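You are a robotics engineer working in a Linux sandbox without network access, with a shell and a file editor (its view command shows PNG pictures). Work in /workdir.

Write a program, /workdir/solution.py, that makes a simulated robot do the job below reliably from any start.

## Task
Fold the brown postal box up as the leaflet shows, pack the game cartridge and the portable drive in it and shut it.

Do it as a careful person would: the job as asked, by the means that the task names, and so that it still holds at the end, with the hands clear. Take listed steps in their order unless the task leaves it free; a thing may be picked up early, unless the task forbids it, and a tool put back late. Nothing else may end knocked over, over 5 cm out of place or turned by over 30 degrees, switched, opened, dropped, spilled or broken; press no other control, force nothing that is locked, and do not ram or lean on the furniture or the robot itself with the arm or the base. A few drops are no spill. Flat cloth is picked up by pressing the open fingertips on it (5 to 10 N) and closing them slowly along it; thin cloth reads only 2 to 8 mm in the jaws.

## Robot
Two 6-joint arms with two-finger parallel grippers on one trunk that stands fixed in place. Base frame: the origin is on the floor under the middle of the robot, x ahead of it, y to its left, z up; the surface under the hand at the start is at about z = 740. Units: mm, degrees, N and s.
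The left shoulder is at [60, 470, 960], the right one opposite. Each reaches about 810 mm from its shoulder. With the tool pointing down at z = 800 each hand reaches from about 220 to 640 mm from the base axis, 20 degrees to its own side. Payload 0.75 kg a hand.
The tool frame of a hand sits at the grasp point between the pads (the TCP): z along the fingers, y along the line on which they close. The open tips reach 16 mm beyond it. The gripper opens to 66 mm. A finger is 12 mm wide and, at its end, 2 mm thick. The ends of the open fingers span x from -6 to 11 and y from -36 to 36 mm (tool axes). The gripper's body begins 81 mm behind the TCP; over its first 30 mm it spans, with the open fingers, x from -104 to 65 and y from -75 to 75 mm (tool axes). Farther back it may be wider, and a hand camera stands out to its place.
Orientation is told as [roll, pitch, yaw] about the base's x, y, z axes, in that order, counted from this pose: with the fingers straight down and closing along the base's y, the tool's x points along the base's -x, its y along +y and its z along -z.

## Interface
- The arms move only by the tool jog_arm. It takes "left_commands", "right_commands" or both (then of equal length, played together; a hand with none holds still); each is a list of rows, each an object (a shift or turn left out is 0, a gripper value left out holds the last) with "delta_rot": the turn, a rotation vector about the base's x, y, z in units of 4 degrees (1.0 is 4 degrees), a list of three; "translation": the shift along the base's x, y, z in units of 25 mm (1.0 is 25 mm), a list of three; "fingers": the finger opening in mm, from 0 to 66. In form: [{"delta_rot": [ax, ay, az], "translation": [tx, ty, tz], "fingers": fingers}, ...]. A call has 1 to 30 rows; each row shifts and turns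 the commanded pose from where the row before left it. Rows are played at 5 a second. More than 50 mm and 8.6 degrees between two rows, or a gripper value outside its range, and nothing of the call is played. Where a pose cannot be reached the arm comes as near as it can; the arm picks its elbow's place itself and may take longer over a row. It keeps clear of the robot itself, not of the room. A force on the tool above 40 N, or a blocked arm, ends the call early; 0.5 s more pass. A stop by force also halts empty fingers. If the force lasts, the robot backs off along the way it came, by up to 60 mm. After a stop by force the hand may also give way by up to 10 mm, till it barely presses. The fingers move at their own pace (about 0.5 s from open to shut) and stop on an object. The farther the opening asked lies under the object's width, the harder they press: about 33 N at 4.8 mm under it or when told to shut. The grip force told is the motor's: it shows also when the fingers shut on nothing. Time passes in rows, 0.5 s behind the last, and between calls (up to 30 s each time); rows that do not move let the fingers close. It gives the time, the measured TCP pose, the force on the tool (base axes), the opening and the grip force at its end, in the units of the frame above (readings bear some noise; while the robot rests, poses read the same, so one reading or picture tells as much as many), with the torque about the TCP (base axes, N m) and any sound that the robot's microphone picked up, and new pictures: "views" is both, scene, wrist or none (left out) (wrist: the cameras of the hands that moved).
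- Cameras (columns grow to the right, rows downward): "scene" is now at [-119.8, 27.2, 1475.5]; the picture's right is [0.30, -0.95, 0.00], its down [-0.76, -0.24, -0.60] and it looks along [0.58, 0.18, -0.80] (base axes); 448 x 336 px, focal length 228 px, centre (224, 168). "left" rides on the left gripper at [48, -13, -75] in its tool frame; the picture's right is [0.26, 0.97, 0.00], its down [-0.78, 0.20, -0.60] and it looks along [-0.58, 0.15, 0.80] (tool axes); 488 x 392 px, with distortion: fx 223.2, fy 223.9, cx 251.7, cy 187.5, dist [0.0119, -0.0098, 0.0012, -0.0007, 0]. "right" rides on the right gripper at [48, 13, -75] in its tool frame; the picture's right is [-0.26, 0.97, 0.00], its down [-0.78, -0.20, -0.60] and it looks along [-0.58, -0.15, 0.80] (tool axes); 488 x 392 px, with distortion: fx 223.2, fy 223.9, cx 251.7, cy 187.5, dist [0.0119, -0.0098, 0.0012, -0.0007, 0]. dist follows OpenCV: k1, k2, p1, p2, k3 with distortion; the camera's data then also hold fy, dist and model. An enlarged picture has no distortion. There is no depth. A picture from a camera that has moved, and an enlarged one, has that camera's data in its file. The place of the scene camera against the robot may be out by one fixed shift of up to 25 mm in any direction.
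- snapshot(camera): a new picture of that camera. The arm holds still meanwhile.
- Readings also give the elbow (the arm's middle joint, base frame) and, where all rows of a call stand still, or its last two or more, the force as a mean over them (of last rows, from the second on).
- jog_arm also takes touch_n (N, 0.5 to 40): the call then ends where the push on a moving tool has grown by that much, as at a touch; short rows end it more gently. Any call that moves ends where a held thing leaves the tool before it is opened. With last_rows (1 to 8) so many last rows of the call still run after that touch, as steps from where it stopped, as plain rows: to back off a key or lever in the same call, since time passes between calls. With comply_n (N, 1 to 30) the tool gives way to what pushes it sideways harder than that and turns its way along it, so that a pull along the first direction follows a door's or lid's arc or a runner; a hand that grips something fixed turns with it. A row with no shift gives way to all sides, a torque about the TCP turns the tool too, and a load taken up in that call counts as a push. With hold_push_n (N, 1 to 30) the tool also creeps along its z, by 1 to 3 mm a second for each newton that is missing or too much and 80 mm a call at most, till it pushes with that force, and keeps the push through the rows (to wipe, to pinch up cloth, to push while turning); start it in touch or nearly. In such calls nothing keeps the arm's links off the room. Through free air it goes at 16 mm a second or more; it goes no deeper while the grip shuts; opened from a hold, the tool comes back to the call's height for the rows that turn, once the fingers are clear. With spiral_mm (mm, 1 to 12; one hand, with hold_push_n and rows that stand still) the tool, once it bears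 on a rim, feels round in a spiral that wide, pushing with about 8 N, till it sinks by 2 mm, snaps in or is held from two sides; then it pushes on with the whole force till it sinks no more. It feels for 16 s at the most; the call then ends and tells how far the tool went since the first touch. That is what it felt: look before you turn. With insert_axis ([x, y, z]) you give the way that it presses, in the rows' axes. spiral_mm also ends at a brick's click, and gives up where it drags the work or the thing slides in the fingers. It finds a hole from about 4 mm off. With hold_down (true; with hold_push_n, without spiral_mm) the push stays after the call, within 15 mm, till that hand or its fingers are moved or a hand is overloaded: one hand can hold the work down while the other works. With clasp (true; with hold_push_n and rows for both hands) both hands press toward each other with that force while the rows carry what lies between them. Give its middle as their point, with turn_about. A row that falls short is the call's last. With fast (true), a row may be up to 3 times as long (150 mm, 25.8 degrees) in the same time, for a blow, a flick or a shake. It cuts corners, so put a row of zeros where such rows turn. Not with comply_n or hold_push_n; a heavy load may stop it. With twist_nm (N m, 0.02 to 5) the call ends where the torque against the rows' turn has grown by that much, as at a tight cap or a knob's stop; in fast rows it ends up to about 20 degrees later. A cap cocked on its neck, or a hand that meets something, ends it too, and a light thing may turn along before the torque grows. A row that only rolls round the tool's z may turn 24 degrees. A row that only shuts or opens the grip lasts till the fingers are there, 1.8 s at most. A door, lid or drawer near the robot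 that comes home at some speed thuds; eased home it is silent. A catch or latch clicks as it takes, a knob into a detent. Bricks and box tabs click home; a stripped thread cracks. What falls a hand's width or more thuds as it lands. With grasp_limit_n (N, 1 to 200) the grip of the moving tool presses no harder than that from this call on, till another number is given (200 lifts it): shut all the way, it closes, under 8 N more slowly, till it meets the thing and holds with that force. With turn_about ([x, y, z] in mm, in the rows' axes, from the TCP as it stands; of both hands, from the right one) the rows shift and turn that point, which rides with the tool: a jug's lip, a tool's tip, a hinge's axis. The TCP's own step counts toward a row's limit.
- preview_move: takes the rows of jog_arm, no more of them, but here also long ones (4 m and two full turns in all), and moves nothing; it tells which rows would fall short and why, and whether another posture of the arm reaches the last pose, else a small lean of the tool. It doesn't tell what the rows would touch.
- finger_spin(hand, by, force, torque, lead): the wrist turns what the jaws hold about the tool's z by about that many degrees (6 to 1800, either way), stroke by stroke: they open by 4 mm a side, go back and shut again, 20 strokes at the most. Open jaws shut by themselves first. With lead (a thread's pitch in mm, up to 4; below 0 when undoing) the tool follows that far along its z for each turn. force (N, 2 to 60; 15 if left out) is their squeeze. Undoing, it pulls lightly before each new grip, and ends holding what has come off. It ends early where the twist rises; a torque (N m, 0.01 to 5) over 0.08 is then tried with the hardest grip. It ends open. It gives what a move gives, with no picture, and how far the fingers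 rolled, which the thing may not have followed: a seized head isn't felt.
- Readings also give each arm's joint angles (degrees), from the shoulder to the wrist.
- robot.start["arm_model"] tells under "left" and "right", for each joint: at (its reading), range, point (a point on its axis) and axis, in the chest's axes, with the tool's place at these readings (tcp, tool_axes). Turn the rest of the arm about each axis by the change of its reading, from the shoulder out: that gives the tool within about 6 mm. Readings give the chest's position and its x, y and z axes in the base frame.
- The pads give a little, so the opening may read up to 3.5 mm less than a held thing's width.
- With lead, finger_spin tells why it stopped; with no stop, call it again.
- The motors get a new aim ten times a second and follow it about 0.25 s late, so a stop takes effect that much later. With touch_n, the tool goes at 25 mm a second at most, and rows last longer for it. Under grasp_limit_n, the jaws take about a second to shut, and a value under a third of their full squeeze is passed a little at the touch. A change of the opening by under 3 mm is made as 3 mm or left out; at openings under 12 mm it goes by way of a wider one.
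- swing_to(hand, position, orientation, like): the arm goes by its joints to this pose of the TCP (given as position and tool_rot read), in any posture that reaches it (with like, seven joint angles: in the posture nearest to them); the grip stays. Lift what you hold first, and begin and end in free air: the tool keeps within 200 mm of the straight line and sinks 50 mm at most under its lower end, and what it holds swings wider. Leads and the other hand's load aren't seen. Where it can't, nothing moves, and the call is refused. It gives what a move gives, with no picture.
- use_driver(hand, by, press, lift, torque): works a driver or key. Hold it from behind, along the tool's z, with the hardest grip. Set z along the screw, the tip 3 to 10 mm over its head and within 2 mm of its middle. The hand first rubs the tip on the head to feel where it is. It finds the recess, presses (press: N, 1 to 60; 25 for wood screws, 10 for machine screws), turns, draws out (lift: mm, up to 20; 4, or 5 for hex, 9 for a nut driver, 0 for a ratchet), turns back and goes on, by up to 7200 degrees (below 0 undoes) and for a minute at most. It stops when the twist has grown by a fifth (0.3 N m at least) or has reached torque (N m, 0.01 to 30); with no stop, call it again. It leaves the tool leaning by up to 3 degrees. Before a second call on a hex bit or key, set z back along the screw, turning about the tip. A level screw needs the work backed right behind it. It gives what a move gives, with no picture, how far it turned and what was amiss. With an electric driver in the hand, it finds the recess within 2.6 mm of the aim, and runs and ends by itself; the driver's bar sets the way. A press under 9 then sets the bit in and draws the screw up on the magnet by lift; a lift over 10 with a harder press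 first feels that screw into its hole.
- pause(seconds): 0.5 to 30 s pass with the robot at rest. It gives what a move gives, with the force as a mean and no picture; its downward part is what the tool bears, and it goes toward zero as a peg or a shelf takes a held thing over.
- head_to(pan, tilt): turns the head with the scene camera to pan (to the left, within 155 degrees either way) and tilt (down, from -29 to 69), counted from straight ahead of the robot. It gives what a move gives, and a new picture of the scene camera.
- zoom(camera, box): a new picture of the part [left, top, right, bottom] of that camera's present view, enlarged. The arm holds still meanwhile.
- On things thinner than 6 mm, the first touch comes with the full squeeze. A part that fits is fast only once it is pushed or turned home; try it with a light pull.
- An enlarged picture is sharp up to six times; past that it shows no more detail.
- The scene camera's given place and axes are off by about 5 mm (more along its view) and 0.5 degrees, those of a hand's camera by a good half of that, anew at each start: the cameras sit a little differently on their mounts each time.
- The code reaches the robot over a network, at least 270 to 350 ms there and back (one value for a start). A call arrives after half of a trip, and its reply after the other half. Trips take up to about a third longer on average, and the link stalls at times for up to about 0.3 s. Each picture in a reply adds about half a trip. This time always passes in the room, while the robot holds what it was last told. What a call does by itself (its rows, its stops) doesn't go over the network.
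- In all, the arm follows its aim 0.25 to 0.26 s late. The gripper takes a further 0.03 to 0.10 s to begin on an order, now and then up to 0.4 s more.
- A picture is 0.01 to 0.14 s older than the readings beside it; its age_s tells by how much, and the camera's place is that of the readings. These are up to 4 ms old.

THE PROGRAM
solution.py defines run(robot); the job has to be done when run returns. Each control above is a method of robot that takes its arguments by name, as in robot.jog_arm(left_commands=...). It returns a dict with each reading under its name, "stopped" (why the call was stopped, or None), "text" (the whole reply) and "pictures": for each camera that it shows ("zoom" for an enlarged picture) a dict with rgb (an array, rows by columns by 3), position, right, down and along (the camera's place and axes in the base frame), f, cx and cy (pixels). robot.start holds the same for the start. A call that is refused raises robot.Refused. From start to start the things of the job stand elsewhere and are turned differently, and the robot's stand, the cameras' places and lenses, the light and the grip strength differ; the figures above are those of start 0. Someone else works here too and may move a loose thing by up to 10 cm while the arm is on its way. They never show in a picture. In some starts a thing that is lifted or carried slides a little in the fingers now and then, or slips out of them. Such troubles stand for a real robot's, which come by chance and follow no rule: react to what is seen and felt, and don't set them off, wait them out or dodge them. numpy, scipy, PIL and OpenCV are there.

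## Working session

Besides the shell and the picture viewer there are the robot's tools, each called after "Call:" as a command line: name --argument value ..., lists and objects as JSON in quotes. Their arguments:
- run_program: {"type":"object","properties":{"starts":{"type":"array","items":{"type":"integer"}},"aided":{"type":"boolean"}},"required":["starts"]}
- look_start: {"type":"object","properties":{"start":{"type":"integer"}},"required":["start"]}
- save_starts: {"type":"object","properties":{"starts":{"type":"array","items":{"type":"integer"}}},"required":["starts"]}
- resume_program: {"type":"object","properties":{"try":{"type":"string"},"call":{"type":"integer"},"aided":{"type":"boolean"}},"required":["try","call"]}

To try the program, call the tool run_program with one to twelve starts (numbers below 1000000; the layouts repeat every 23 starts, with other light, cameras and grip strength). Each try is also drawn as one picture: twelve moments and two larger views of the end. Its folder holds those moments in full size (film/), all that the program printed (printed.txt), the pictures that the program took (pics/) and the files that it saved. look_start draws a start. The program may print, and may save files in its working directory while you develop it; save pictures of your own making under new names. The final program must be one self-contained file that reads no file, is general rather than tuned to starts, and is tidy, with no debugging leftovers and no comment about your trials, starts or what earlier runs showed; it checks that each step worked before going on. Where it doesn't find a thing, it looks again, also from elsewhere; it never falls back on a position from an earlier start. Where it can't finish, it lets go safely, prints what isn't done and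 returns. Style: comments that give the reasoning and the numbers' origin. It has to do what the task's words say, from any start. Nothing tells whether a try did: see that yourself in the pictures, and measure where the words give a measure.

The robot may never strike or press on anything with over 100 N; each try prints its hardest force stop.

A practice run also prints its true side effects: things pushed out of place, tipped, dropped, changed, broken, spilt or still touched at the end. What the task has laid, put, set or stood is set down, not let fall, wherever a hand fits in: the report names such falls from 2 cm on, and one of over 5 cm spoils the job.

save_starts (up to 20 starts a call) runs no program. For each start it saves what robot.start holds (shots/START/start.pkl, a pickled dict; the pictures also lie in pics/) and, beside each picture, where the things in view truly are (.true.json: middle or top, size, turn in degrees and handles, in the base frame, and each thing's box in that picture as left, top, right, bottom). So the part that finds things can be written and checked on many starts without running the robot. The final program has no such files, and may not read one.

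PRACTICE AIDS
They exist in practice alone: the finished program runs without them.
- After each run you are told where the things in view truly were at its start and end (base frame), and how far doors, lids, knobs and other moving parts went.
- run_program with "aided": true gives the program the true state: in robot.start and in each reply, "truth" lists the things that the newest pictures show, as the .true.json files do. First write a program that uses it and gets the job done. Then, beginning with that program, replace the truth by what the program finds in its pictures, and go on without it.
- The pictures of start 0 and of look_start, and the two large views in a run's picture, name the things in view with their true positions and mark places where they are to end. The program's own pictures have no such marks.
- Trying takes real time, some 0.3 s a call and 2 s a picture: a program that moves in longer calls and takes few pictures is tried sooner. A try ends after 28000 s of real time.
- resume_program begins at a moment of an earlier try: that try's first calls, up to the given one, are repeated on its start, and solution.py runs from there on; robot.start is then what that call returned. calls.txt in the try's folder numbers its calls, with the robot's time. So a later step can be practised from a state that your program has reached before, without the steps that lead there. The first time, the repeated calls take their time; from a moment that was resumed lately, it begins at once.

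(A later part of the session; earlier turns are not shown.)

```bash
cd /workdir; cat dev/vis.py
```

```text
import numpy as np, cv2
from scipy.spatial.transform import Rotation as Rot
from scipy.ndimage import gaussian_filter1d

TABLE=740.0
HALF_T=1.5
def mirror(pts): return [(-x,y) for x,y in reversed(pts)]
def symmetric(pts): return list(pts)+mirror(pts)
SIDE=[(86.5,-60.7),(134.6,-60.7),(134.6,60.7),(86.5,60.7)]
FRONT_EAR=[(89.7,-60.7),(89.7,-119.2),(122.6,-119.2),(132.6,-99.0),(132.6,-60.7)]
BACK_EAR=[(132.5,60.7),(132.5,97.0),(122.5,117.0),(89.1,117.0),(89.1,60.7)]
WING=[(82.1,117.8),(90.0,120.0),(97.9,125.4),(105.8,134.2),(113.7,146.4),(121.7,162.6),(121.7,208.4),(82.1,223.5)]
# name: parent, a point on the crease, its direction, outline (anticlockwise)
PANELS={
 'base':(None,(0,0),(1,0),symmetric([(86.5,-64),(86.5,64)])),
 'side-':('base',(-86.5,0),(0,1),mirror(SIDE)),
 'side+':('base',(86.5,0),(0,-1),SIDE),
 'front ear-':('side-',(0,-60.7),(-1,0),mirror(FRONT_EAR)),
 'front ear+':('side+',(0,-60.7),(-1,0),FRONT_EAR),
 'back ear-':('side-',(0,60.7),(1,0),mirror(BACK_EAR)),
 'back ear+':('side+',(0,60.7),(1,0),BACK_EAR),
 'front':('base',(0,-64),(-1,0),symmetric([(87.7,-112.1),(87.7,-64)])),
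 'top':('front',(0,-112.1),(-1,0),symmetric([(83.8,-119.1),(83.8,-112.1)])),
 'inner':('top',(0,-119.1),(-1,0),symmetric([(29.7,-163.4),(31.8,-166.3),(63.1,-166.3),(65.2,-163.4),(81.1,-163.4),(83.8,-119.1)])),
 'back':('base',(0,64),(1,0),symmetric([(86.3,64),(86.3,112.1)])),
 'lid':('back',(0,112.1),(1,0),symmetric([(82.1,112.1),(82.1,230.2)])),
 'wing-':('lid',(-82.1,0),(0,1),mirror(WING)),
 'wing+':('lid',(82.1,0),(0,-1),WING),
 'flap':('lid',(0,230.2),(1,0),symmetric([(77.2,230.2),(65.3,269.4)])),
}
SLOT=[(29.4,-57.9),(29.4,-54.0),(65.4,-54.0),(65.4,-57.9)]
NAMES=list(PANELS); IDX={n:i for i,n in enumerate(NAMES)}
PARENT=[IDX.get(PANELS[n][0],-1) for n in NAMES]
PIVOT=np.array([(*PANELS[n][1],0) for n in NAMES],float)
AXIS=np.array([(*PANELS[n][2],0) for n in NAMES],float)
def _moved_by():
    m=np.zeros((len(NAMES),len(NAMES)),bool)
    for k in range(1,len(NAMES)):
        m[k]=m[PARENT[k]]; m[k,k]=True
    return m
MOVED_BY=_moved_by()
RES=4; X0,Y0=-150,-180
def _raster():
    lab=np.full((470*RES,300*RES),255,np.uint8)
    def fill(poly,v): cv2.fillPoly(lab,[np.round((np.array(poly)-(X0,Y0))*RES*8-4).astype(np.int32)],v,shift=3)
    for k,n in enumerate(NAMES): fill(PANELS[n][3],k)
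    fill(SLOT,255); fill(mirror(SLOT),255)
    return lab
LABEL=_raster()
GAP=[cv2.distanceTransform((LABEL!=k).astype(np.uint8),cv2.DIST_L2,3)[::2,::2]/RES for k in range(len(NAMES))]
def lookup(img,xy,res):
    i=((xy[...,1]-Y0)*res).astype(int).clip(0,img.shape[0]-1); j=((xy[...,0]-X0)*res).astype(int).clip(0,img.shape[1]-1)
    return img[i,j]
def _samples(step=3.0):
    out=[]
    polys=[(k,PANELS[n][3]) for k,n in enumerate(NAMES)]+[(0,SLOT),(0,mirror(SLOT))]
    e=0
    for k,poly in polys:
        for a,b in zip(poly,poly[1:]+poly[:1]):
            a,b=np.array(a,float),np.array(b,float); L=np.linalg.norm(b-a); t=(b-a)/L; n=np.array([t[1],-t[0]])
            cnt=max(1,int(round(L/step)))
            for s in (np.arange(cnt)+.5)/cnt:
                p=a+s*(b-a); nb=lookup(LABEL,p+0.7*n,RES)
                out.append((k,-1 if nb==255 else nb,*p,0,*t,0,*n,0,e))
            e+=1
    o=np.array(out,float)
    return o[:,0].astype(int),o[:,1].astype(int),o[:,2:5],o[:,5:8],o[:,8:11],o[:,11].astype(int)
S_PANEL,S_NEXT,S_POINT,S_TANGENT,S_OUT,S_EDGE=_samples()

def rotv(v): return Rot.from_rotvec(v,degrees=True).as_matrix()
def unit(v): return np.asarray(v,float)/np.linalg.norm(v,axis=-1,keepdims=True)

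class Box:
    def __init__(s,x,y,yaw):
        s.p=np.array([x,y,TABLE+HALF_T]); s.R=rotv([0,0,yaw]); s.q=np.zeros(len(NAMES))
    def copy(s):
        b=Box(0,0,0); b.p,b.R,b.q=s.p.copy(),s.R.copy(),s.q.copy(); return b
    def __getitem__(s,n): return s.q[IDX[n]]
    def __setitem__(s,n,v): s.q[IDX[n]]=v
    @property
    def yaw(s): return np.degrees(np.arctan2(s.R[1,0],s.R[0,0]))
    def frames(s):
        Rs=np.empty((len(NAMES),3,3)); ps=np.empty((len(NAMES),3)); Rs[0],ps[0]=s.R,s.p
        turns=rotv(AXIS*s.q[:,None])
        for k in range(1,len(NAMES)):
            j=PARENT[k]; Rs[k]=Rs[j]@turns[k]; ps[k]=ps[j]+(Rs[j]-Rs[k])@PIVOT[k]
        return Rs,ps
    def at(s,name,pt):
        Rs,ps=s.frames(); k=IDX[name]; return np.asarray(pt,float)@Rs[k].T+ps[k]

class View:
    def __init__(s,pic):
        s.rgb=np.asarray(pic['rgb'],np.float32); s.p=np.array(pic['position'],float)
        u,_,vt=np.linalg.svd(np.c_[pic['right'],pic['down'],pic['along']]); s.R=u@vt
        s.f=np.array([pic['f'],pic.get('fy',pic['f'])]); s.c=np.array([pic['cx'],pic['cy']]); s.dist=np.array(pic.get('dist',np.zeros(5)),float)
        s.size=np.array(s.rgb.shape[1::-1]); s.hidden=np.zeros(s.rgb.shape[:2],np.uint8)
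        s.grey=s.rgb.mean(-1)
        r,b=s.rgb[...,0],s.rgb[...,2]; ratio=(r+1)/(b+1); plain=(s.grey>70)&(ratio<1.25)&(ratio>0.8)
        s.cast=np.median(ratio[plain]) if plain.sum()>500 else 1.0
        s.brown=r-s.cast*b
    def depth(s,P): return (P-s.p)@s.R[:,2]
    def project(s,P):
        d=(np.asarray(P,float)-s.p)@s.R; z=np.maximum(d[...,2],1e-3); x,y=(d[...,0]/z).clip(-50,50),(d[...,1]/z).clip(-50,50)
        k1,k2,p1,p2,_=s.dist; r2=np.minimum(x*x+y*y,2.5); g=1+k1*r2+k2*r2*r2
        return np.stack([x*g+2*p1*x*y+p2*(r2+2*x*x),y*g+p1*(r2+2*y*y)+2*p2*x*y],-1)*s.f+s.c
    def rays(s,uv):
        K=np.array([[s.f[0],0,s.c[0]],[0,s.f[1],s.c[1]],[0,0,1]])
        xy=cv2.undistortPoints(np.asarray(uv,float).reshape(-1,1,2),K,s.dist)[:,0]
        return np.c_[xy,np.ones(len(xy))]@s.R.T
    def on_plane(s,uv,z):
        d=s.rays(uv); return s.p+d*((z-s.p[2])/d[:,2])[:,None]
    def sample(s,img,uv,mode=cv2.INTER_LINEAR):
        uv=(np.asarray(uv)-0.5).astype(np.float32)
        if uv.ndim==2: return cv2.remap(img,uv[:,None,0],uv[:,None,1],mode,borderMode=cv2.BORDER_REPLICATE)[:,0]
        return cv2.remap(img,uv[...,0],uv[...,1],mode,borderMode=cv2.BORDER_REPLICATE)
    def open_at(s,uv,rim=2):
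        inside=((uv>rim)&(uv<s.size-rim)).all(-1)
        return inside&(s.sample(s.hidden,uv.clip(0,s.size),cv2.INTER_NEAREST)==0)
    def hide(s,pts,grow=3):
        pts=pts[s.depth(pts)>3]
        if len(pts)<3: return
        hull=cv2.convexHull(s.project(pts).clip(-4000,4000).astype(np.int32))
        cv2.fillConvexPoly(s.hidden,hull,1); cv2.polylines(s.hidden,[hull],True,1,2*grow+1)
    def gradient(s,P,n):
        """How far an image point moves along n for a shift of P."""
        d=(P-s.p)@s.R; z=d[:,2]; m=n*s.f
        return np.c_[m[:,0]/z,m[:,1]/z,-(m[:,0]*d[:,0]+m[:,1]*d[:,1])/z**2]@s.R.T

def finger_points(side,opening):
    rows=[(16,-1.5,8,0,2.8),(-20,-14,16.2,3.1,15.5),(-38,-20,22,4.7,22),(-52,-28,31,6,26),(-64,-26,29,7,26),(-85,-18,22,7,26)]
    return np.array([(x,side*(opening/2+y),z) for z,x0,x1,y0,y1 in rows for x in (x0,x1) for y in (y0,y1)],float)
def hide_fingers(view,p,R,opening,grow=3):
    for side in (-1,1):
        f=finger_points(side,opening)@R.T+p
        view.hide(f[:12],grow); view.hide(f[8:],grow+6)

def cast(view,Rs,ps,P,own):
    """For rays through P: is another panel in front of it, is one behind it."""
    front=np.zeros(len(P),bool); behind=np.zeros(len(P),bool); L=np.linalg.norm(P-view.p,axis=1)
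    for k in range(len(NAMES)):
        o=Rs[k].T@(view.p-ps[k]); d=(P-view.p)@Rs[k]; dz=np.where(abs(d[:,2])<1e-6,1e-6,d[:,2])
        for z in (HALF_T,-HALF_T):
            t=((z-o[2])/dz).clip(-1,20); gap=lookup(GAP[k],o[:2]+t[:,None]*d[:,:2],RES/2)
            hit=(gap<0.5)&(t>0)&(own!=k)
            front|=hit&((t-1)*L<-2.0); behind|=hit&((t-1)*L>=-2.0)&(z*o[2]>0)
    return front,behind

def edges(view,box,use=None):
    Rs,ps=box.frames(); R=Rs[S_PANEL]
    eye=np.einsum('kji,kj->ki',Rs,view.p-ps); face=np.sign(eye[:,2]); sf=face[S_PANEL]
    local=S_POINT+np.outer(sf*HALF_T,[0,0,1])
    sight=unit(eye[S_PANEL]-local)
    crease=S_NEXT>=0; turned=crease&(face[S_NEXT]!=sf)
    # at a crease the outline is the rounded back of the fold
    T=S_TANGENT; side=unit(np.cross(T,sight)+1e-9); side*=np.sign((side*S_OUT).sum(1))[:,None]
    local=np.where(turned[:,None],S_POINT+HALF_T*side,local)
    P=np.einsum('nij,nj->ni',R,local)+ps[S_PANEL]; Tw=np.einsum('nij,nj->ni',R,T); Ow=np.einsum('nij,nj->ni',R,side)
    uv=view.project(P); ok=(view.depth(P)>15)&(abs(sight[:,2])>0.1)&(~crease|turned&(sf<0))
    if use is not None: ok&=use[S_PANEL]
    ok&=view.open_at(uv)
    i=np.flatnonzero(ok)
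    front,behind=cast(view,Rs,ps,P[i]+1.0*Ow[i],S_PANEL[i])
    front|=cast(view,Rs,ps,P[i]-1.5*Ow[i],S_PANEL[i])[0]
    i,behind=i[~front],behind[~front]
    t=view.project(P[i]+0.5*Tw[i])-uv[i]; n=unit(np.c_[t[:,1],-t[:,0]]+1e-9)
    n*=np.sign(((view.project(P[i]+0.5*Ow[i])-uv[i])*n).sum(1))[:,None]
    cut_seen=((sight[i]*S_OUT[i]).sum(1)>0.15)&~crease[i]
    return dict(i=i,local=local[i],P=P[i],uv=uv[i],n=n,faint=behind&~cut_seen,weight=(np.linalg.norm(t,axis=1)*6/4).clip(0.1,1))

def find_edges(view,e,radius,keep=3):
    s=np.arange(-radius-3,radius+3.1,0.5); X=e['uv'][:,None]+s[None,:,None]*e['n'][:,None]
    c=view.sample(view.brown,X); g=view.sample(view.grey,X)
    inner=np.roll(gaussian_filter1d(c,3,axis=1),5,axis=1); inner_g=np.roll(gaussian_filter1d(g,3,axis=1),5,axis=1)
    is_card=(inner/(inner_g+5)-0.12).clip(0,0.1)*10
    fall=-gaussian_filter1d(c,2,axis=1,order=1)*5/(np.maximum(inner,0)+6)
    step=abs(gaussian_filter1d(g,2,axis=1,order=1))*5/(inner_g+15)*3
    score=np.where(e['faint'][:,None],step,fall)*is_card
    a,b,d=score[:,:-2],score[:,1:-1],score[:,2:]
    peak=(b>a)&(b>=d)&(b>0.2)&(abs(s[1:-1])<=radius)&view.open_at(X[:,1:-1])
    where=s[1:-1]+0.25*(a-d)/np.minimum(a-2*b+d,-1e-6)
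    value=np.where(peak,np.minimum(b,0.6)/0.6,0)
    best=np.argsort(-value*(1-0.5*abs(where)/radius),axis=1)[:,:keep]
    return np.take_along_axis(where,best,1),np.take_along_axis(value,best,1)

def jacobian(view,box,e,frames):
    Rs,ps=frames; k=S_PANEL[e['i']]; P=np.einsum('nij,nj->ni',Rs[k],e['local'])+ps[k]
    g=view.gradient(P,e['n']); rad=np.pi/180
    axes=np.einsum('kij,kj->ki',Rs,AXIS); pivots=np.einsum('kij,kj->ki',Rs,PIVOT)+ps
    Jq=(np.cross(axes[None],P[:,None]-pivots[None])*g[:,None]).sum(-1)*MOVED_BY[k]*rad
    Jbox=np.c_[g,np.cross(P-box.p,g)*rad]
    Jcam=-np.c_[g,np.cross(P-view.anchor,g)*rad]
    return P,np.c_[Jbox,Jq],Jcam

def fit(views,box,box_sd,q_sd,cam_sd,radii=(20,10,5,3),use=None):
    """views share one camera correction (shift, turn about views[0].anchor)."""
    box=box.copy(); nq=len(NAMES); sd=np.r_[box_sd,q_sd,cam_sd].clip(1e-3,None); x=np.zeros(len(sd)); H=np.diag(1/sd**2)
    for radius in radii:
        found=[]
        for v in views:
            e=edges(v,box,use)
            if len(e['i']): found.append((v,e,*find_edges(v,e,radius)))
        if not found: return box,dict(n=0,good=0,share=0,sd=sd,x=x,found=[])
        for width in radius*np.array([0.7,0.55,0.42,0.33,0.25,0.2]):
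            H=np.diag(1/sd**2); g=-x/sd**2; frames=box.frames(); res=[]
            for v,e,where,value in found:
                P,Jb,Jc=jacobian(v,box,e,frames); J=np.c_[Jb,Jc]
                r=where-((v.project(P)-e['uv'])*e['n']).sum(1)[:,None]
                like=value/(1+(r/width)**2)**2; tot=like.sum(1)
                rr=(like*r).sum(1)/(tot+1e-9); w=np.minimum(tot,1)*e['weight']/(2.5*width)**2
                H+=J.T@(J*w[:,None]); g+=J.T@(w*rr); res.append(((abs(r)<1.5)&(value>0)).any(1))
            dx=np.linalg.solve(H,g); x+=dx
            box.p+=dx[:3]; box.R=rotv(dx[3:6])@box.R; box.q+=dx[6:6+nq]
            turn=rotv(dx[-3:])
            for v in views:
                v.p=v.anchor+dx[-6:-3]+turn@(v.p-v.anchor); v.R=turn@v.R; v.anchor=v.anchor+dx[-6:-3]
    good=np.concatenate(res); clear=np.concatenate([~f[1]['faint'] for f in found]); panel=np.concatenate([S_PANEL[f[1]['i']] for f in found])
    return box,dict(n=len(good),good=good.sum(),share=good[clear].mean() if clear.any() else 0,sd=np.sqrt(np.diag(np.linalg.inv(H))),x=x,found=found,
                    per_panel=(np.bincount(panel,good,nq),np.bincount(panel,minlength=nq)))

MOUNT_AT=np.array([48.2,12.77,-74.5])
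def nominal_mount(hand):
    sg=-1 if hand=='left' else 1
    along=unit([-0.5768,-0.1527*sg,0.8025]); right=np.array([-0.2558*sg,0.9667,0]); right=unit(right-along*(right@along))
    return MOUNT_AT*[1,sg,1],np.c_[right,np.cross(along,right),along]
def calibrate_mount(hand,pic,opening):
    v=View(pic); v.p,v.R=nominal_mount(hand); P=[];T=[];I=[]
    for side in (-1,1):
        at=lambda x,y,z:np.array([x,side*(opening/2+y),z])
        near,far,outer=at(8,-0.12,16),at(-1.53,-0.12,16),at(8,2.7,16)
        for a,b,ts in ((near,far,np.linspace(.2,.8,7)),(far,at(-23.89,5.73,-50),np.linspace(.04,.85,24)),(outer,at(16.17,15.51,-20),np.linspace(.04,.8,20))):
            P+=[a+t*(b-a) for t in ts]; T+=[unit(b-a)]*len(ts); I+=[at(2,8,-5)]*len(ts)
    P,T,I=np.array(P),np.array(T),np.array(I); sd=np.array([2.5,2.5,2.5,.3,.3,.3]); x=np.zeros(6)
    for radius in (22,14,8,4,2.5,2):
        uv=v.project(P); t=v.project(P+T)-uv; n=unit(np.c_[t[:,1],-t[:,0]]); n*=np.sign(((uv-v.project(I))*n).sum(1))[:,None]
        s=np.arange(-radius-3,radius+3.1,0.5); prof=v.sample(v.grey,uv[:,None]+s[None,:,None]*n[:,None])
        d=gaussian_filter1d(prof,1.6,axis=1,order=1)*(abs(s)<=radius+0.5); k=d.argmax(1).clip(1,len(s)-2); i=np.arange(len(k))
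        a,b,c=d[i,k-1],d[i,k],d[i,k+1]; off=s[k]+0.25*(a-c)/np.minimum(a-2*b+c,-1e-6); ok=(b>3)&(abs(off)<radius)
        for _ in range(5):
            r=off-((v.project(P)-uv)*n).sum(1); g=v.gradient(P,n); J=-np.c_[g,np.cross(P-v.p,g)*np.pi/180]
            w=ok/(1+(r/max(0.5,radius/4))**2)/0.25
            dx=np.linalg.solve(J.T@(J*w[:,None])+np.diag(1/sd**2),J.T@(w*r)-x/sd**2); x+=dx; v.p=v.p+dx[:3]; v.R=rotv(dx[3:])@v.R
    return v.p,v.R,(ok&(abs(r)<0.7)).mean(),x
```

```bash
cd /workdir; cat dev/kin.py dev/ctl.py
```

```text
DOWN=np.diag([-1.,1.,-1.])
def from_rpy(rpy): return Rot.from_euler('xyz',rpy,degrees=True).as_matrix()@DOWN
def turn_between(A,B): return Rot.from_matrix(B@A.T).as_rotvec(degrees=True)
SHOULDER={'left':np.array([60,470,960.]),'right':np.array([60,-470,960.])}
FLANGE=np.array([[0,0,1],[0,1,0],[-1,0,0.]])
UPPER=np.hypot(60,300); FORE=300.; HAND=199.7
def _rx(a): c,s=np.cos(np.radians(a)),np.sin(np.radians(a)); return np.array([[1,0,0],[0,c,-s],[0,s,c]])
def _ry(a): c,s=np.cos(np.radians(a)),np.sin(np.radians(a)); return np.array([[c,0,s],[0,1,0],[-s,0,c]])
def _rz(a): c,s=np.cos(np.radians(a)),np.sin(np.radians(a)); return np.array([[c,-s,0],[s,c,0],[0,0,1]])
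def joints_of(reply,hand):
    q=np.delete(np.array(reply[hand+'_joint angles'],float),2)
    if hand=='left': q[[0,3,5]]*=-1
    return q
def forward(hand,q):
    p=SHOULDER[hand].copy(); R=_rz(q[0]); A=[R[:,2]]; P=[p]
    for turn,ax,a,d in ((_ry,1,q[1],[60,0,300]),(_ry,1,q[2]-90,[200,0,0]),(_rx,0,q[3],[100,0,0]),(_ry,1,q[4],[104.7,0,0]),(_rx,0,q[5],[95,0,0])):
        A.append(R[:,ax]); P.append(p); R=R@turn(a); p=p+R@d
    return p,R@FLANGE,np.array(A),np.array(P)
def arm_jacobian(hand,q):
    p,_,A,P=forward(hand,q); return np.r_[np.cross(A,p-P).T*np.pi/180,A.T]
def inverse(hand,p,R,near):
    w=p-HAND*R[:,2]-SHOULDER[hand]; r=np.hypot(w[0],w[1]); L=min(np.hypot(r,w[2]),UPPER+FORE-0.01)
    q0=np.degrees(np.arctan2(w[1],w[0]))
    lift=np.arctan2(w[2],r)+np.arccos((UPPER**2+L*L-FORE**2)/(2*UPPER*L))
    q1=np.degrees(np.arctan2(300,60)-lift)
    bend=np.degrees(np.arccos((L*L-UPPER**2-FORE**2)/(2*UPPER*FORE)))
    q2=bend+90-np.degrees(np.arctan2(300,60))
    M=(_rz(q0)@_ry(q1+q2-90)).T@R@FLANGE.T
    q4=np.degrees(np.arccos(np.clip(M[0,0],-1,1))); q3=np.degrees(np.arctan2(M[1,0],-M[2,0])); q5=np.degrees(np.arctan2(M[0,1],M[0,2]))
    options=[np.array([q0,q1,q2,q3,q4,q5]),np.array([q0,q1,q2,q3+180,-q4,q5+180])]
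    options=[(q+180)%360-180 for q in options]
    return min(options,key=lambda q:abs(q-near)@[1,1,1,3,1,1])
FRICTION=np.array([0.25,0.55,0.42,0.1,0.1,0.15])
LOWER=np.array([-175,-104,2,-175,-105,-175.]); UPPER_END=np.array([175,70,178,175,126,175.]); UP=np.array([0,0,1.])
STIFFNESS=np.array([0.9,4.6,4.2,0.18,0.65,0.18])
TIP=np.array([3.2,0,16.])
BODY=np.array([(x,y,z) for x in (-104,65) for y in (-75,75) for z in (-81,-111)],float)
class Halted(Exception): pass
def tool_axes(point,close):
    z=unit(point); y=unit(np.asarray(close,float)-z*(z@close)); return np.c_[np.cross(y,z),y,z]
def tcp_for(tip,R,side=0,opening=0):
    return np.asarray(tip,float)-R@(TIP+[0,side*opening/2,0])
def blend(a,b,t):
    return a[0]+t*(b[0]-a[0]),rotv(t*turn_between(a[1],b[1]))@a[1]
class Hand:
    pressing=False
    def __init__(s,name,reply):
        s.name=name; s.offset=np.zeros(6); s.shift=np.zeros(3); s.local=np.zeros(6); s.mount=nominal_mount(name)
        s.read(reply); s.cmd=s.told; s.bias=np.array([0,-0.8,-0.3,0,0,0]); s.sense=np.zeros(6); s.goal=s.q.copy(); s.grip=66.
    def read(s,reply):
        s.told=np.array(reply[s.name+'_position'],float),from_rpy(reply[s.name+'_tool_rot'])
        s.q=joints_of(reply,s.name); q=inverse(s.name,*s.told,s.q)
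        if abs(q-s.q).max()<0.6: s.q=(s.q+q)/2
        s.opening=reply[s.name+'_gripper_width']; s.force=np.array(reply[s.name+'_ft_force']); s.squeeze=reply[s.name+'_gripper_force']
    def pose_at(s,q):
        p,R,_,_=forward(s.name,q+s.offset); return p+s.shift+s.local[:3],rotv(s.local[3:])@R
    @property
    def pose(s): return s.pose_at(s.q)
    def tip(s,side=0):
        p,R=s.pose; return p+R@(TIP+[0,side*s.opening/2,0])
    def joints_for(s,p,R,near=None):
        near=s.q if near is None else near
        return inverse(s.name,p-s.shift-s.local[:3],rotv(-s.local[3:])@R,near+s.offset)-s.offset
    def path(s,poses):
        qs=[]; q=np.array([0,20,100,0,60,0.])
        for i,(p,R,*_) in enumerate(poses):
            q=s.joints_for(p,R,q)
            if q[4]<0: q=(q*[1,1,1,1,-1,1]+[0,0,0,180,0,180]+180)%360-180
            if np.linalg.norm(s.pose_at(q)[0]-p)>0.5: q=q*np.nan
            qs.append(q)
        return np.array(qs)
    def ease(s,poses):
        qs=s.path(poses)
        if np.isnan(qs).any() or (len(qs)>1 and abs(np.diff(qs[:,[3,5]],axis=0)).max()>150): return -99
        body=np.concatenate([BODY@R.T+p for p,R,*_ in poses]); x,y,z=body.T
        room=min((z-TABLE).min(),np.maximum(x-205,z-855).min(),(615-y).min())
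        return min((qs-LOWER).min(),(UPPER_END-qs).min(),qs[:,4].min()-15,qs[:,2].min()-20,room)
    def spring(s,q,force,at):
        J=arm_jacobian(s.name,q+s.offset); F=np.asarray(force,float)
        return (J[:3].T@F*180/np.pi+J[3:].T@np.cross(at-s.pose_at(q)[0],F))/1000/STIFFNESS
    def false_force(s,a,b):
        qa,qb=s.path([a,b]); J=arm_jacobian(s.name,qa)*np.r_[[180/np.pi/1000]*3,1,1,1][:,None]
        return -np.linalg.solve(J.T,FRICTION*STIFFNESS*np.sign(qb-qa))[:3]
    def rows(s,qs,grips,springs):
        rows=[]; prev=s.q
        for q,g,spring in zip(qs,grips,springs):
            if rows or spring is not None and s.pressing: step=(q-(prev if rows else s.goal))/0.1
            else: step=np.sign(q-prev)*np.maximum(abs(q-prev)-0.06,0)/0.08
            s.sense=np.clip(s.sense+step,-1,1); prev=q; s.pressing=spring is not None and abs(spring).max()>0.3
            p,R,_,_=forward(s.name,q+s.bias+FRICTION*s.sense*(0.7 if s.pressing else 1)+(0 if spring is None else spring))
            d,w=p-s.cmd[0],turn_between(s.cmd[1],R); k=min(1,49/(np.linalg.norm(d)+1e-9),8.5/(np.linalg.norm(w)+1e-9)); d,w=d*k,w*k
            s.cmd=(s.cmd[0]+d,rotv(w)@s.cmd[1]); row={'translation':(d/25).tolist(),'delta_rot':(w/4).tolist()}
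            if g is not None: row['fingers']=s.grip=float(np.clip(g,0,66))
            rows.append(row)
        s.goal=prev
        return rows
    def learn(s,gain=0.5):
        s.bias=np.clip(s.bias+gain*np.clip(s.goal-s.q,-1,1),-2.5,2.5)
class Rig:
    def __init__(s,robot):
        s.robot=robot; s.calls=0; s.hands={n:Hand(n,robot.start) for n in('left','right')}; s.left,s.right=s.hands['left'],s.hands['right']; s.last=robot.start
    def call(s,name,**k):
        r=getattr(s.robot,name)(**k); s.calls+=1
        if 'left_position' in r:
            for h in s.hands.values(): h.read(r)
            s.last=r
        return r
    def play(s,hand,qs,grips=None,learn=True,springs=None,**k):
        springs=springs or [None]*len(qs)
        grips=[None]*len(qs) if grips is None else list(grips)
        for i in range(0,len(qs),30):
            final=i+30>=len(qs)
            r=s.call('jog_arm',**{hand.name+'_commands':hand.rows(qs[i:i+30],grips[i:i+30],springs[i:i+30])},**{a:b for a,b in k.items() if final or a!='views'})
            trouble=r['stopped'] or next((f'{a}: {b}' for a,b in r.items() if 'out of reach' in a),None)
            if trouble:
                hand.cmd=hand.told; hand.sense[:]=0; hand.pressing=False; raise Halted(trouble)
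            if learn: hand.learn()
        return r
    def follow(s,hand,poses,grips=None,**k):
        qs=[]; springs=[]; q=hand.q
        for p,R,*push in poses:
            q=hand.joints_for(p,R,q); qs.append(q); springs.append(hand.spring(q,*push) if push else None)
        return s.play(hand,qs,grips,springs=springs,**k)
    def line(s,hand,p,R=None,grip=None,step=25,turn=6,**k):
        a=hand.pose; b=(np.asarray(p,float),a[1] if R is None else R)
        n=int(max(np.linalg.norm(b[0]-a[0])/step,np.linalg.norm(turn_between(a[1],b[1]))/turn))+1
        return s.follow(hand,[blend(a,b,(i+1)/n) for i in range(n)],[grip]*n,**k)
    def swing(s,hand,p,R,grip=None,**k):
        q=hand.path([(np.asarray(p,float),R)])[0]
        if np.isnan(q).any(): raise Halted('pose out of reach')
        for n in range(1,120):
            qs=np.linspace(hand.q,q,n+1); P=[forward(hand.name,x)[:2] for x in qs]
            if all(np.linalg.norm(b[0]-a[0])<36 and np.linalg.norm(turn_between(a[1],b[1]))<7.2 for a,b in zip(P,P[1:])): break
        return s.play(hand,qs[1:],[grip]*n,**k)
    def sync(s,hand):
        p,R=hand.cmd; q=hand.q.copy()
        if hand.name=='left': q[[0,3,5]]*=-1
        s.call('swing_to',hand=hand.name,position=p.tolist(),orientation=Rot.from_matrix(R@DOWN.T).as_euler('xyz',degrees=True).tolist(),like=np.insert(q,2,0).tolist())
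    def settle(s,hand,p,R,tol=1.0,tries=3):
        for _ in range(tries):
            if np.linalg.norm(hand.pose[0]-p)<tol: break
            s.follow(hand,[(p,R)])
    def wrist_view(s,hand,reply=None):
        reply=reply or s.call('snapshot',camera=hand.name)
        v=View(reply['pictures'][hand.name]); p,R=hand.pose
        v.p,v.R,v.anchor=p+R@hand.mount[0],R@hand.mount[1],p.copy(); hide_fingers(v,p,R,hand.opening)
        return v
    def calibrate(s,hand,box,poses,free_box):
        seen=[]
        for p,R in poses:
            s.swing(hand,p,R,grip=66); r=s.call('snapshot',camera=hand.name)
            if not seen:
                *hand.mount,quality,_=calibrate_mount(hand.name,r['pictures'][hand.name],hand.opening)
            v=s.wrist_view(hand,r); first=not seen
            _,info=fit([v],box,np.zeros(6),np.zeros(len(NAMES)),[12,12,12,4,4,4] if first else [4,4,4,2,2,2],(45,30,18,10,5,3) if first else (20,10,5,3))
            seen.append((hand.q.copy(),v.anchor,v.R@hand.mount[1].T,np.hypot(info['sd'][-6:],[.4,.4,.4,.15,.15,.15])))
            x=np.r_[hand.offset,hand.shift]; prior=np.array([1,1,1,2.5,2.5,2.5,15,15,15.])
            for _ in range(3):
                H=np.diag(1/prior**2); g=-x/prior**2
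                for q,p,R,sd in seen:
                    pf,Rf,_,_=forward(hand.name,q+x[:6]); J=np.c_[arm_jacobian(hand.name,q+x[:6]),np.eye(6)[:,:3]]/sd[:,None]
                    e=np.r_[p-pf-x[6:],turn_between(Rf,R)]/sd; H+=J.T@J; g+=J.T@e
                x=x+np.linalg.solve(H,g)
            hand.offset,hand.shift=x[:6],x[6:]
            hand.local[:]=0; log('cal',hand.name,info['n'],info['share'],x,e*sd)
    def look(s,hand,box,box_sd=(2,2,1),q_sd=None,radii=(14,8,4,3),cam_sd=(1,1,1,.4,.4,.4),tag=''):
        v=s.wrist_view(hand); qs=np.zeros(len(NAMES))
        for n,sd in (q_sd or {}).items(): qs[IDX[n]]=sd
        new,info=fit([v],box,[box_sd[0],box_sd[1],0,0,0,box_sd[2]],qs,cam_sd,radii)
        hand.local+=info['x'][-6:]
        show(tag,v,new,info); s.info=info
        return new
```

```bash
cd /workdir; cat dev/fold.py dev/devtools.py
```

```text
def sind(a): return np.sin(np.radians(a))
def cosd(a): return np.cos(np.radians(a))
def wrap(a): return (a+180)%360-180
FLOOR=2.5
# crease: place along it, the panel and point of the free edge, how far inside the anchor finger may stand, last gap
FOLDS={'side-':(0,'side-',(-134.6,0),20,9),'side+':(0,'side+',(134.6,0),20,9),
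       'top':(0,'inner',(0,-163.4),43,4),'front':(0,'top',(0,-119.1),20,36),
       'wing-':(185,'wing-',(-121.7,185),24,8),'wing+':(185,'wing+',(121.7,185),24,8),'flap':(0,'flap',(0,269.4),24,8)}
class Crease:
    """Hand poses across a flat-lying crease: u runs outward over the panel, z up from the table."""
    def __init__(s,box,name,flip=1,tilt=0):
        Rs,ps=box.frames(); k=IDX[name]; j=PARENT[k]; along,panel,point,s.most,s.end_gap=FOLDS[name]
        s.name,s.flip,s.tilt=name,flip,tilt
        a=Rs[j]@AXIS[k]; s.a=unit(a*[1,1,0]); s.u=np.cross(UP,s.a)
        s.o=Rs[j]@(PIVOT[k]+abs(AXIS[k])*along)+ps[j]; s.o[2]=TABLE
        s.edge=s.local(box.at(panel,(*point,-HALF_T))); mid=s.local(box.at(panel,(*point,0)))-[0,HALF_T]
        s.length=np.linalg.norm(mid); s.angle=np.degrees(np.arctan2(mid[1],mid[0]))
    def at(s,box): return Crease(box,s.name,s.flip,s.tilt)
    def pose(s,u,z,lean,opening,press=None,inward=0,share=0):
        c=s.u*cosd(lean)+UP*sind(lean); R=tool_axes(rotv(c*s.tilt)@(s.u*sind(lean)-UP*cosd(lean)),c*s.flip)
        low=-4.75*np.sign(R[2,0])*min(1,abs(s.tilt)/3); foot=s.o+s.u*(u-2.8)+UP*z
        p=foot-R@(TIP+[low,-s.flip*(opening/2+2.8),0])
        return (p,R) if press is None else (p,R,-UP*press-s.u*inward,foot+c*opening*share)
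    def local(s,P): return np.array([(P-s.o)@s.u,P[2]-TABLE])
def best_crease(hand,box,name,u0,last_lean,fussy):
    options=[Crease(box,name,f,t) for f in (1,-1) for t in (0,-12,12,-22,22)]
    ease=[hand.ease([c.pose(u0,FLOOR,a,g) for a,g in zip(np.linspace(-3.5,last_lean,4),(66,60,55,45))]+[c.pose(u0,60,0,66)]) for c in options]
    k=int(np.argmax([min(e,12)-abs(c.tilt)*fussy-(50 if e<0 else 0) for c,e in zip(options,ease)])); return options[k],ease[k]
def travel(rig,p,R,grip,height=850):
    L=rig.left; here,now=L.pose
    if np.linalg.norm(here-p)>70 or np.linalg.norm(turn_between(now,R))>40:
        if here[2]<height-5: rig.line(L,[*here[:2],height])
        rig.swing(L,[*p[:2],max(height,p[2])],R,grip=grip,grasp_limit_n=200); rig.sync(L)
    rig.line(L,p,R,grip=grip,step=18,grasp_limit_n=200)
def let_go(rig,c,u0,lean,height):
    L=rig.left; gs=np.linspace(L.opening,66,int((66-L.opening)/7)+3)[1:]
    rig.follow(L,[c.pose(u0,FLOOR,lean,g,6) for g in gs]+[c.pose(u0,4+height*t,lean*(1-t*t),66) for t in np.linspace(0.1,1,10)],list(gs)+[66]*10,learn=False,grasp_limit_n=200)
SQ=[11]
def prise(rig,box,name):
    L=rig.left; length=Crease(box,name).length; reach=min(21,63-length); level=-3.5 if name!='front' else -2; N=17
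    flat=Crease(box,name).edge[1]<3.5
    c,ease=best_crease(L,box,name,-reach,45,0.6 if flat else 0.25); last=45
    if flat and c.tilt:
        c2,ease2=best_crease(L,box,name,-reach,28,0.6)
        if abs(c2.tilt)<abs(c.tilt): c,ease,last=c2,ease2,28
    log(name,'flip',c.flip,'tilt',c.tilt,'ease',ease,'last',last)
    if ease<0: raise Halted('out of reach')
    high=75 if name=='front' else 30+c.edge[1]; u0=-reach
    travel(rig,*c.pose(u0,high,level,66),66); box=see(rig,box,{name:5},'above'); c=c.at(box)
    if name=='front': u0=max(c.local(box.at('inner',(0,-163.4,-HALF_T)))[0]-4,c.edge[0]+1)+2-66
    elif not flat: u0=c.edge[0]+3-66 if length>45 else u0
    for z in (17,9): rig.line(L,*c.pose(u0,z,level,66),step=5)
    rig.follow(L,[c.pose(u0,z,level,66,f,0,0.55) for z,f in ((5,0),(FLOOR,0),(FLOOR,3),(FLOOR,N/2),(FLOOR,N-3))],learn=False)
    u0=c.local(L.tip(-c.flip))[0]; span=c.edge[0]-u0
    rig.follow(L,[c.pose(u0,FLOOR,level,span,N-3,f,0.55) for f in (3,6,8,8)],[0]*4,learn=False,grasp_limit_n=6.5); tips(c,'close')
    a=level; held=True; out=[]
    for top,n,S in ((2,7,8),(12,8,SQ[0]),(28,8,SQ[0]),(45,6,8)):
        if top>last: break
        u0=min(c.local(L.tip(-c.flip))[0],-3) if a<3 else u0; g=L.opening
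        def gap(x): return np.sqrt(length**2-(u0*sind(x))**2)-u0*cosd(x)-2*x/45
        leans=np.linspace(a,top,n+1)[1:]; ff=L.false_force(c.pose(u0,FLOOR,top-1,g),c.pose(u0,FLOOR,top,g))[2]
        rig.follow(L,[c.pose(u0,FLOOR,x,g+gap(x)-gap(a),N-2-0.15*ff,np.interp(x,[-1,2],[7,2]),np.interp(x,[-3.5,-1],[0.55,0])) for x in leans],[0]*n,learn=False,grasp_limit_n=S); tips(c,'lift')
        a=top; held=L.opening>length-6; out.append('%.1f/%.1f'%(L.opening,L.squeeze))
        if not held or top==12 and L.opening<length: break
    if held: rig.call('pause',seconds=3)
    let_go(rig,c,u0,a,high+10); box[name]=(0.64*1.2*a-8 if held else 3)
    box=see(rig,box,{name:10},'prised'); log('RES',name,'S',SQ[0],'tilt',c.tilt,'HELD' if held else 'LOST',a,' '.join(out),'rest %.1f'%c.at(box).angle)
    return box
def fold_over(rig,box,name,hold=8):
    L=rig.left; c=Crease(box,name); u0=max(c.edge[0]+3-66,-c.most)
    c,ease=best_crease(L,box,name,u0,45,0.25); log(name,'over flip',c.flip,'tilt',c.tilt,'ease',ease)
    if ease<0: raise Halted('out of reach')
    high=80 if name=='front' else c.edge[1]+12; top=c.pose(u0,high,0,66)
    if np.linalg.norm(turn_between(L.pose[1],top[1]))>8 or np.linalg.norm(L.pose[0]-top[0])>35:
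        travel(rig,*top,66); box=see(rig,box,{name:5},'again'); c=c.at(box); u0=max(c.edge[0]+3-66,-c.most)
    for z in (high,8): rig.line(L,*c.pose(u0,z,0,66),step=8)
    rig.follow(L,[c.pose(u0,z,0,66,f) for z,f in ((5,0),(FLOOR,0),(FLOOR,3),(FLOOR,6),(FLOOR,10))],learn=False); tips(c,'press')
    u0=c.local(L.tip(-c.flip))[0]; leans=np.linspace(0,45,11)
    slant=np.degrees(np.arcsin(np.minimum((c.edge[1]-2-u0*sind(leans))/c.length,1))); slant=np.minimum(slant,max(slant[0],58))
    if name=='front': slant=np.minimum(slant,93-leans)
    gs=np.minimum(c.length*cosd(slant)-u0*cosd(leans)-0.0875*c.edge[1]+1.5*sind(slant)-2*leans/45,64)
    rig.follow(L,[c.pose(u0,FLOOR,0,gs[0],12)]*3,[gs[0]-5]*3,learn=False,grasp_limit_n=5)
    rig.follow(L,[c.pose(u0,FLOOR,a,g,12,1) for a,g in zip(leans[1:],gs[1:])],gs[1:]-3,learn=False); tips(c,'lean %.0f %.1f'%(slant[-1],gs[-1]))
    done=slant[-1]>49 and name!='front'
    if done:
        gs=np.linspace(min(L.opening,gs[-1]+2),c.end_gap,int((gs[-1]-c.end_gap)/4)+3)[1:]
        for part in (gs[:2],gs[2:]):
            rig.follow(L,[c.pose(u0,FLOOR,45,max(g,c.end_gap+4),12,1) for g in part],part,learn=False,grasp_limit_n=7); tips(c,'shut')
            if L.opening>part[-1]+5: break
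    rig.call('pause',seconds=hold if done or name=='front' else 1); let_go(rig,c,u0,45,75 if name in('front','top') else 55); box[name]=80 if done else 50
    return see(rig,box,{name:10},'folded')
def raise_panel(rig,box,name,rest):
    for _ in range(8):
        angle=Crease(box,name).angle
        if angle>rest: return box
        try: box=prise(rig,box,name) if angle<15 else fold_over(rig,box,name)
        except Halted as e:
            log('RES halted',e); L=rig.left; rig.line(L,L.pose[0]+[0,0,6],grip=66,grasp_limit_n=200); rig.line(L,L.pose[0]+[0,0,70]); box=see(rig,box,{name:10},'halted')
    raise Halted('not raised')
def wall_pose(box,name,flip,z=27):
    c=Crease(box,name); R=tool_axes(-UP,c.u*flip)
    return tcp_for(c.o+UP*z+c.u*3,R),R
def moved(box,goal,t):
    b=box.copy(); mid=np.array([0,50,0.]); b.R=rotv([0,0,t*wrap(goal.yaw-box.yaw)])@box.R
    b.p=(1-t)*(box.p+box.R@mid)+t*(goal.p+goal.R@mid)-b.R@mid; return b
def drag(rig,box,goal):
    L=rig.left
    for _ in range(3):
        if np.linalg.norm((box.p-goal.p)[:2])<22 and abs(wrap(box.yaw-goal.yaw))<9: break
        options=[(n,f,e) for n in ('side-','side+') if box[n]>65 for f in (1,-1) for e in (1,0.6)]
        score=[min(L.ease([wall_pose(moved(box,goal,t),n,f) for t in np.linspace(0,e,7)]),10)+5*e for n,f,e in options]
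        name,flip,end=options[int(np.argmax(score))]; log('drag',name,flip,end,max(score))
        travel(rig,*wall_pose(box,name,flip,75),36); box=see(rig,box,{name:5},'wall')
        for z in (52,27): rig.line(L,*wall_pose(box,name,flip,z),step=9)
        rig.follow(L,[wall_pose(box,name,flip)]*3,[0]*3,grasp_limit_n=25)
        n=int(max(np.linalg.norm(box.p-goal.p)/10,abs(wrap(box.yaw-goal.yaw))/3.5)*end)+3
        new=moved(box,goal,end)
        rig.follow(L,[wall_pose(moved(box,goal,t),name,flip,31) for t in np.linspace(0,end,n)]+[wall_pose(new,name,flip,z) for z in (29,27)],learn=False)
        rig.follow(L,[wall_pose(new,name,flip,z) for z in (27,27,27,40,58,75)],[36]*6,grasp_limit_n=200)
        box=see(rig,new,{name:5},'dragged')
    return box
def ear_pose(box,name,angle,flip,depth=11,radius=34):
    b=box.copy(); b[name]=angle; Rs,ps=b.frames(); k=IDX[name]; sx=1 if name[-1]=='+' else -1; sy=np.sign(PIVOT[k][1])
    R=tool_axes(-sx*Rs[k][:,0],flip*Rs[k][:,2])
    return tcp_for(Rs[k]@[sx*(132.6-depth),sy*(60.7+radius),0]+ps[k],R),R
def fold_ear(rig,box,name,over=150):
    L=rig.left; t=box[name]
    ease,flip=max((L.ease([ear_pose(box,name,a,f) for a in np.linspace(t,over,6)]),f) for f in (1,-1)); log(name,'flip',flip,ease)
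    if ease<0: raise Halted('out of reach')
    travel(rig,*ear_pose(box,name,t,flip,-40),30); box=see(rig,box,{name:5},'ear'); t=box[name]
    for d in (-8,11): rig.line(L,*ear_pose(box,name,t,flip,d),step=8)
    rig.follow(L,[ear_pose(box,name,t,flip)]*3,[0]*3,grasp_limit_n=15)
    rig.follow(L,[ear_pose(box,name,a,flip) for a in np.linspace(t,over,25)[1:]],learn=False)
    rig.call('pause',seconds=7)
    rig.follow(L,[ear_pose(box,name,a,flip) for a in np.linspace(over,92,10)[1:]],learn=False)
    rig.follow(L,[ear_pose(box,name,92,flip,d) for d in (11,11,11,0,-15,-30,-45)],[24]*7,grasp_limit_n=200); box[name]=80
    return see(rig,box,{name:10},'eared')
def roll_front(rig,box):
    L=rig.left
    def pose(c,u,z,g): return c.pose(u,z,0,g)
    ease,flip=max((L.ease([pose(Crease(box,'front',f),-20,z,50) for z in (90,15)]),f) for f in (1,-1)); c=Crease(box,'front',flip)
    travel(rig,*pose(c,-15,95,56),56); box=see(rig,box,{'front':5,'top':5,'inner':5},'roll'); c=c.at(box)
    spot=c.local(box.at('inner',(0,-119.1-35,-HALF_T))); log('spot',spot)
    rig.line(L,*pose(c,spot[0],spot[1]+6,56),step=8)
    way=[(spot[0],spot[1]+6,56),(-17,48,56),(-23,37,54),(-23,30,40),(-19,23,28),(-13,16,16)]
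    for a,b in zip(way,way[1:]):
        P=np.linspace(a,b,5)[1:]; rig.follow(L,[pose(c,*x) for x in P],P[:,2],learn=False,views='wrist'); tips(c,'roll')
    rig.follow(L,[pose(c,-8.5,14,10)]*4,[0]*4,learn=False,views='wrist',grasp_limit_n=25); tips(c,'squeeze')
    rig.follow(L,[pose(c,-8.5-(g-10)/2,z,g) for g,z in ((20,14),(30,14),(30,14),(30,30),(30,55),(30,80))],[20,30,30,30,30,30],grasp_limit_n=200)
    return see(rig,box,{'front':5,'top':5,'inner':5},'rolled')
import pickle,base64,zlib,time
np.set_printoptions(suppress=True,precision=1,linewidth=200)
LIMIT=1500; T0=time.time(); RIG=None; REC=[]; _LOG=open('log.txt','w')
def _fmt(a): return '%.2f'%a if isinstance(a,(float,np.floating)) else str(a)
def log(*a): print('[%d]'%(RIG.calls if RIG else 0),*[_fmt(x) for x in a],file=_LOG,flush=True)
def say(*a): log(*a); print('[%d]'%(RIG.calls if RIG else 0),*[_fmt(x) for x in a])
def angles(box): return ' '.join('%s=%.0f'%(n.replace(' ','_'),a) for n,a in zip(NAMES,box.q) if abs(a)>0.5)
def truth(r=None):
    r=r or RIG.lastpic; T=r.get('truth') or []
    if isinstance(T,dict): T=T.get('things',[])
    return ' '.join(('%s=%.1f'%(t['name'][17:].replace(' ','_'),t['now']) if 'now' in t else 'box=%s,%.0f,tilt%s'%([int(c) for c in t['centre']],t['yaw'],t.get('tilt'))) for t in T if t['name'].startswith('brown') and (abs(t.get('now',0))>0.6 or t['name']=='brown postal box'))
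def show(tag,v,box,info):
    cv2.imwrite('v%03d_%s.png'%(RIG.calls,tag),draw(v,box,1)[...,::-1])
    log('see',tag,info['n'],info['share'],box.p[:2],box.yaw,angles(box),'cam',info['x'][-6:],'| T',truth())
class Spy:
    def __init__(s,robot): s._r=robot; s.start=robot.start; s.Refused=robot.Refused
    def __getattr__(s,n):
        f=getattr(s._r,n)
        def g(**k):
            if time.time()-T0>LIMIT: raise SystemError('time guard')
            r=f(**k)
            if RIG and 'left_position' in r:
                REC.append((n,k,{a:b for a,b in r.items() if a not in('pictures','truth','text')},{h:RIG.hands[h].cmd for h in RIG.hands}))
            if r.get('pictures') and RIG: RIG.lastpic={'truth':r.get('truth')}
            for a in r:
                if 'sound' in a or 'hear' in a or 'micro' in a: log('SOUND',a,r[a])
            return r
        return g
def checkpoint(name,**extra):
    d={k:v for k,v in RIG.__dict__.items() if k not in('robot','last','info')}
    enc=lambda o:('H',o.__dict__) if isinstance(o,Hand) else ('B',o.__dict__) if isinstance(o,Box) else o
    d={k:enc(v) for k,v in d.items() if k!='hands'}
    pickle.dump((d,{k:enc(v) for k,v in extra.items()}),open('ck_%s.pkl'%name,'wb')); log('CHECKPOINT',name,RIG.calls)
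def restore(rig,blob):
    d,extra=pickle.loads(zlib.decompress(base64.b64decode(blob)))
    def dec(o):
        if isinstance(o,tuple) and len(o)==2 and isinstance(o[0],str) and o[0] in 'HB' and isinstance(o[1],dict):
            x=object.__new__(Hand if o[0]=='H' else Box); x.__dict__.update(o[1]); return x
        return o
    rig.__dict__.update({k:dec(v) for k,v in d.items()}); rig.hands={'left':rig.left,'right':rig.right}
    return {k:dec(v) for k,v in extra.items()}
def rep(h,box,tag=''):
    p,R=h.pose; loc=lambda P:box.R.T@(P-[*box.p[:2],TABLE])
    log(tag,h.name,'tip-',loc(h.tip(-1)),'tip+',loc(h.tip(1)),'z',(box.R.T@R[:,2]).round(2).tolist(),'err',p-h.pose_at(h.goal)[0],'F',h.force,'g',h.opening,h.squeeze)
def spy(P,half=50,tag='',cam='right'):
    if getattr(RIG,'spyview',None) is None or RIG.spyview[0]!=cam:
        pic=RIG.call('snapshot',camera=cam)['pictures'][cam]; v=View(pic); RIG.spyview=(cam,v.p,v.R,v.f,v.c,v.size)
    _,p,R,f,c,size=RIG.spyview; d=(np.array(P,float)-p)@R; u,w=np.clip(d[:2]/d[2]*f+c,[half,half*.8],size-[half,half*.8])
    r=RIG.call('zoom',camera=cam,box=[int(u-half),int(w-half*.8),int(u+half),int(w+half*.8)])
    im=r['pictures']['zoom']['rgb']; cv2.imwrite('z%03d_%s.png'%(RIG.calls,tag),(255*(np.array(im)/255)**0.7).astype(np.uint8)[::-1,::-1,::-1]); log('spy',tag,truth())
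TN={'left side':'side-','right side':'side+','left front ear':'front ear-','right front ear':'front ear+','left back ear':'back ear-','right back ear':'back ear+','front wall':'front','wall top':'top','inner wall':'inner','back wall':'back','lid':'lid','left lid wing':'wing-','right lid wing':'wing+','lid flap':'flap'}
def true_box(box,cam='left'):
    if cam: RIG.call('snapshot',camera=cam)
    T=RIG.lastpic['truth']; T=T.get('things',[]) if isinstance(T,dict) else T; box=box.copy()
    for t in T:
        if t['name']=='brown postal box': box.p[:2]=t['centre'][:2]; box.R=rotv([0,0,t['yaw']])
        elif t['name'][17:] in TN and 'now' in t: box[TN[t['name'][17:]]]=t['now']
    return box
def see(rig,box,free,tag,sd=2,radii=(14,8,4,3)):
    hand=rig.left; r=rig.call('snapshot',camera='left'); t=true_box(box,None)
    pickle.dump(dict(pic=r['pictures']['left'],hand=dict(hand.__dict__),prior=box.__dict__,true=t.__dict__,free=free),open('s%03d_%s.pkl'%(rig.calls,tag),'wb'))
    v=rig.wrist_view(hand,r); new,info=fit([v],t,[sd,sd,0,0,0,sd/3],np.zeros(len(NAMES)),(1,1,1,.4,.4,.4),radii)
    hand.local+=info['x'][-6:]; show(tag,v,new,info); return new
def brief(*names):
    T=RIG.lastpic['truth'] or []; T=T.get('things',[]) if isinstance(T,dict) else T; out=''
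    for t in T:
        if t['name']=='brown postal box': out+='(%d,%d,%d,%d,t%d) '%(*t['centre'],t['yaw'],t['tilt'])
        elif 'now' in t and TN.get(t['name'][17:]) in names: out+='%s=%.1f '%(TN[t['name'][17:]],t['now'])
    return out
WATCH=[]
def tips(c,tag):
    L=RIG.left; p,R=L.pose; f=lambda v:'%.1f,%.1f'%tuple(v)
    log('  ',tag,'A',f(c.local(L.tip(-c.flip))),'B',f(c.local(L.tip(c.flip))),'ln %.1f'%np.degrees(np.arcsin(c.flip*R[2,1])),'F %.0f,%.0f'%(L.force@c.u,L.force[2]),'g %.1f %.1f'%(L.opening,L.squeeze),brief(c.name,*WATCH) if RIG.last.get('pictures') else '')
def truth(r=None):
    T=RIG.lastpic['truth'] or []; T=T.get('things',[]) if isinstance(T,dict) else T
    return brief(*[TN[t['name'][17:]] for t in T if 'now' in t and t['name'][17:] in TN and abs(t['now'])>2])
def show(tag,v,box,info):
    cv2.imwrite('v%03d_%s.png'%(RIG.calls,tag),draw(v,box,1)[...,::-1])
    log('see',tag,info['n'],info['share'],box.p[:2],'%.1f'%box.yaw,'| T',truth())
def begin(robot):
    global RIG
    import signal
    def boom(*a): raise SystemError('wall clock guard')
    try: signal.signal(signal.SIGALRM,boom); signal.alarm(LIMIT)
    except Exception as e: print('no alarm',e)
    robot=Spy(robot); RIG=rig=Rig(robot); rig.lastpic={'truth':robot.start.get('truth')}
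    if CK: return rig,restore(rig,CK)
    box=true_box(Box(0,0,0),None)
    rig.swing(rig.right,[350,-300,1050],DOWN); o=np.r_[box.p[:2]-[403,299],0]*0.7
    rig.calibrate(rig.left,box,[(np.array(p)+o,from_rpy(r)) for p,r in (([400,300,900],[0,0,0]),([360,330,860],[0,0,-90]),([330,300,820],[0,25,80]),([480,300,820],[20,-15,80]))],False)
    checkpoint('cal',box=box); return rig,dict(box=box)
```

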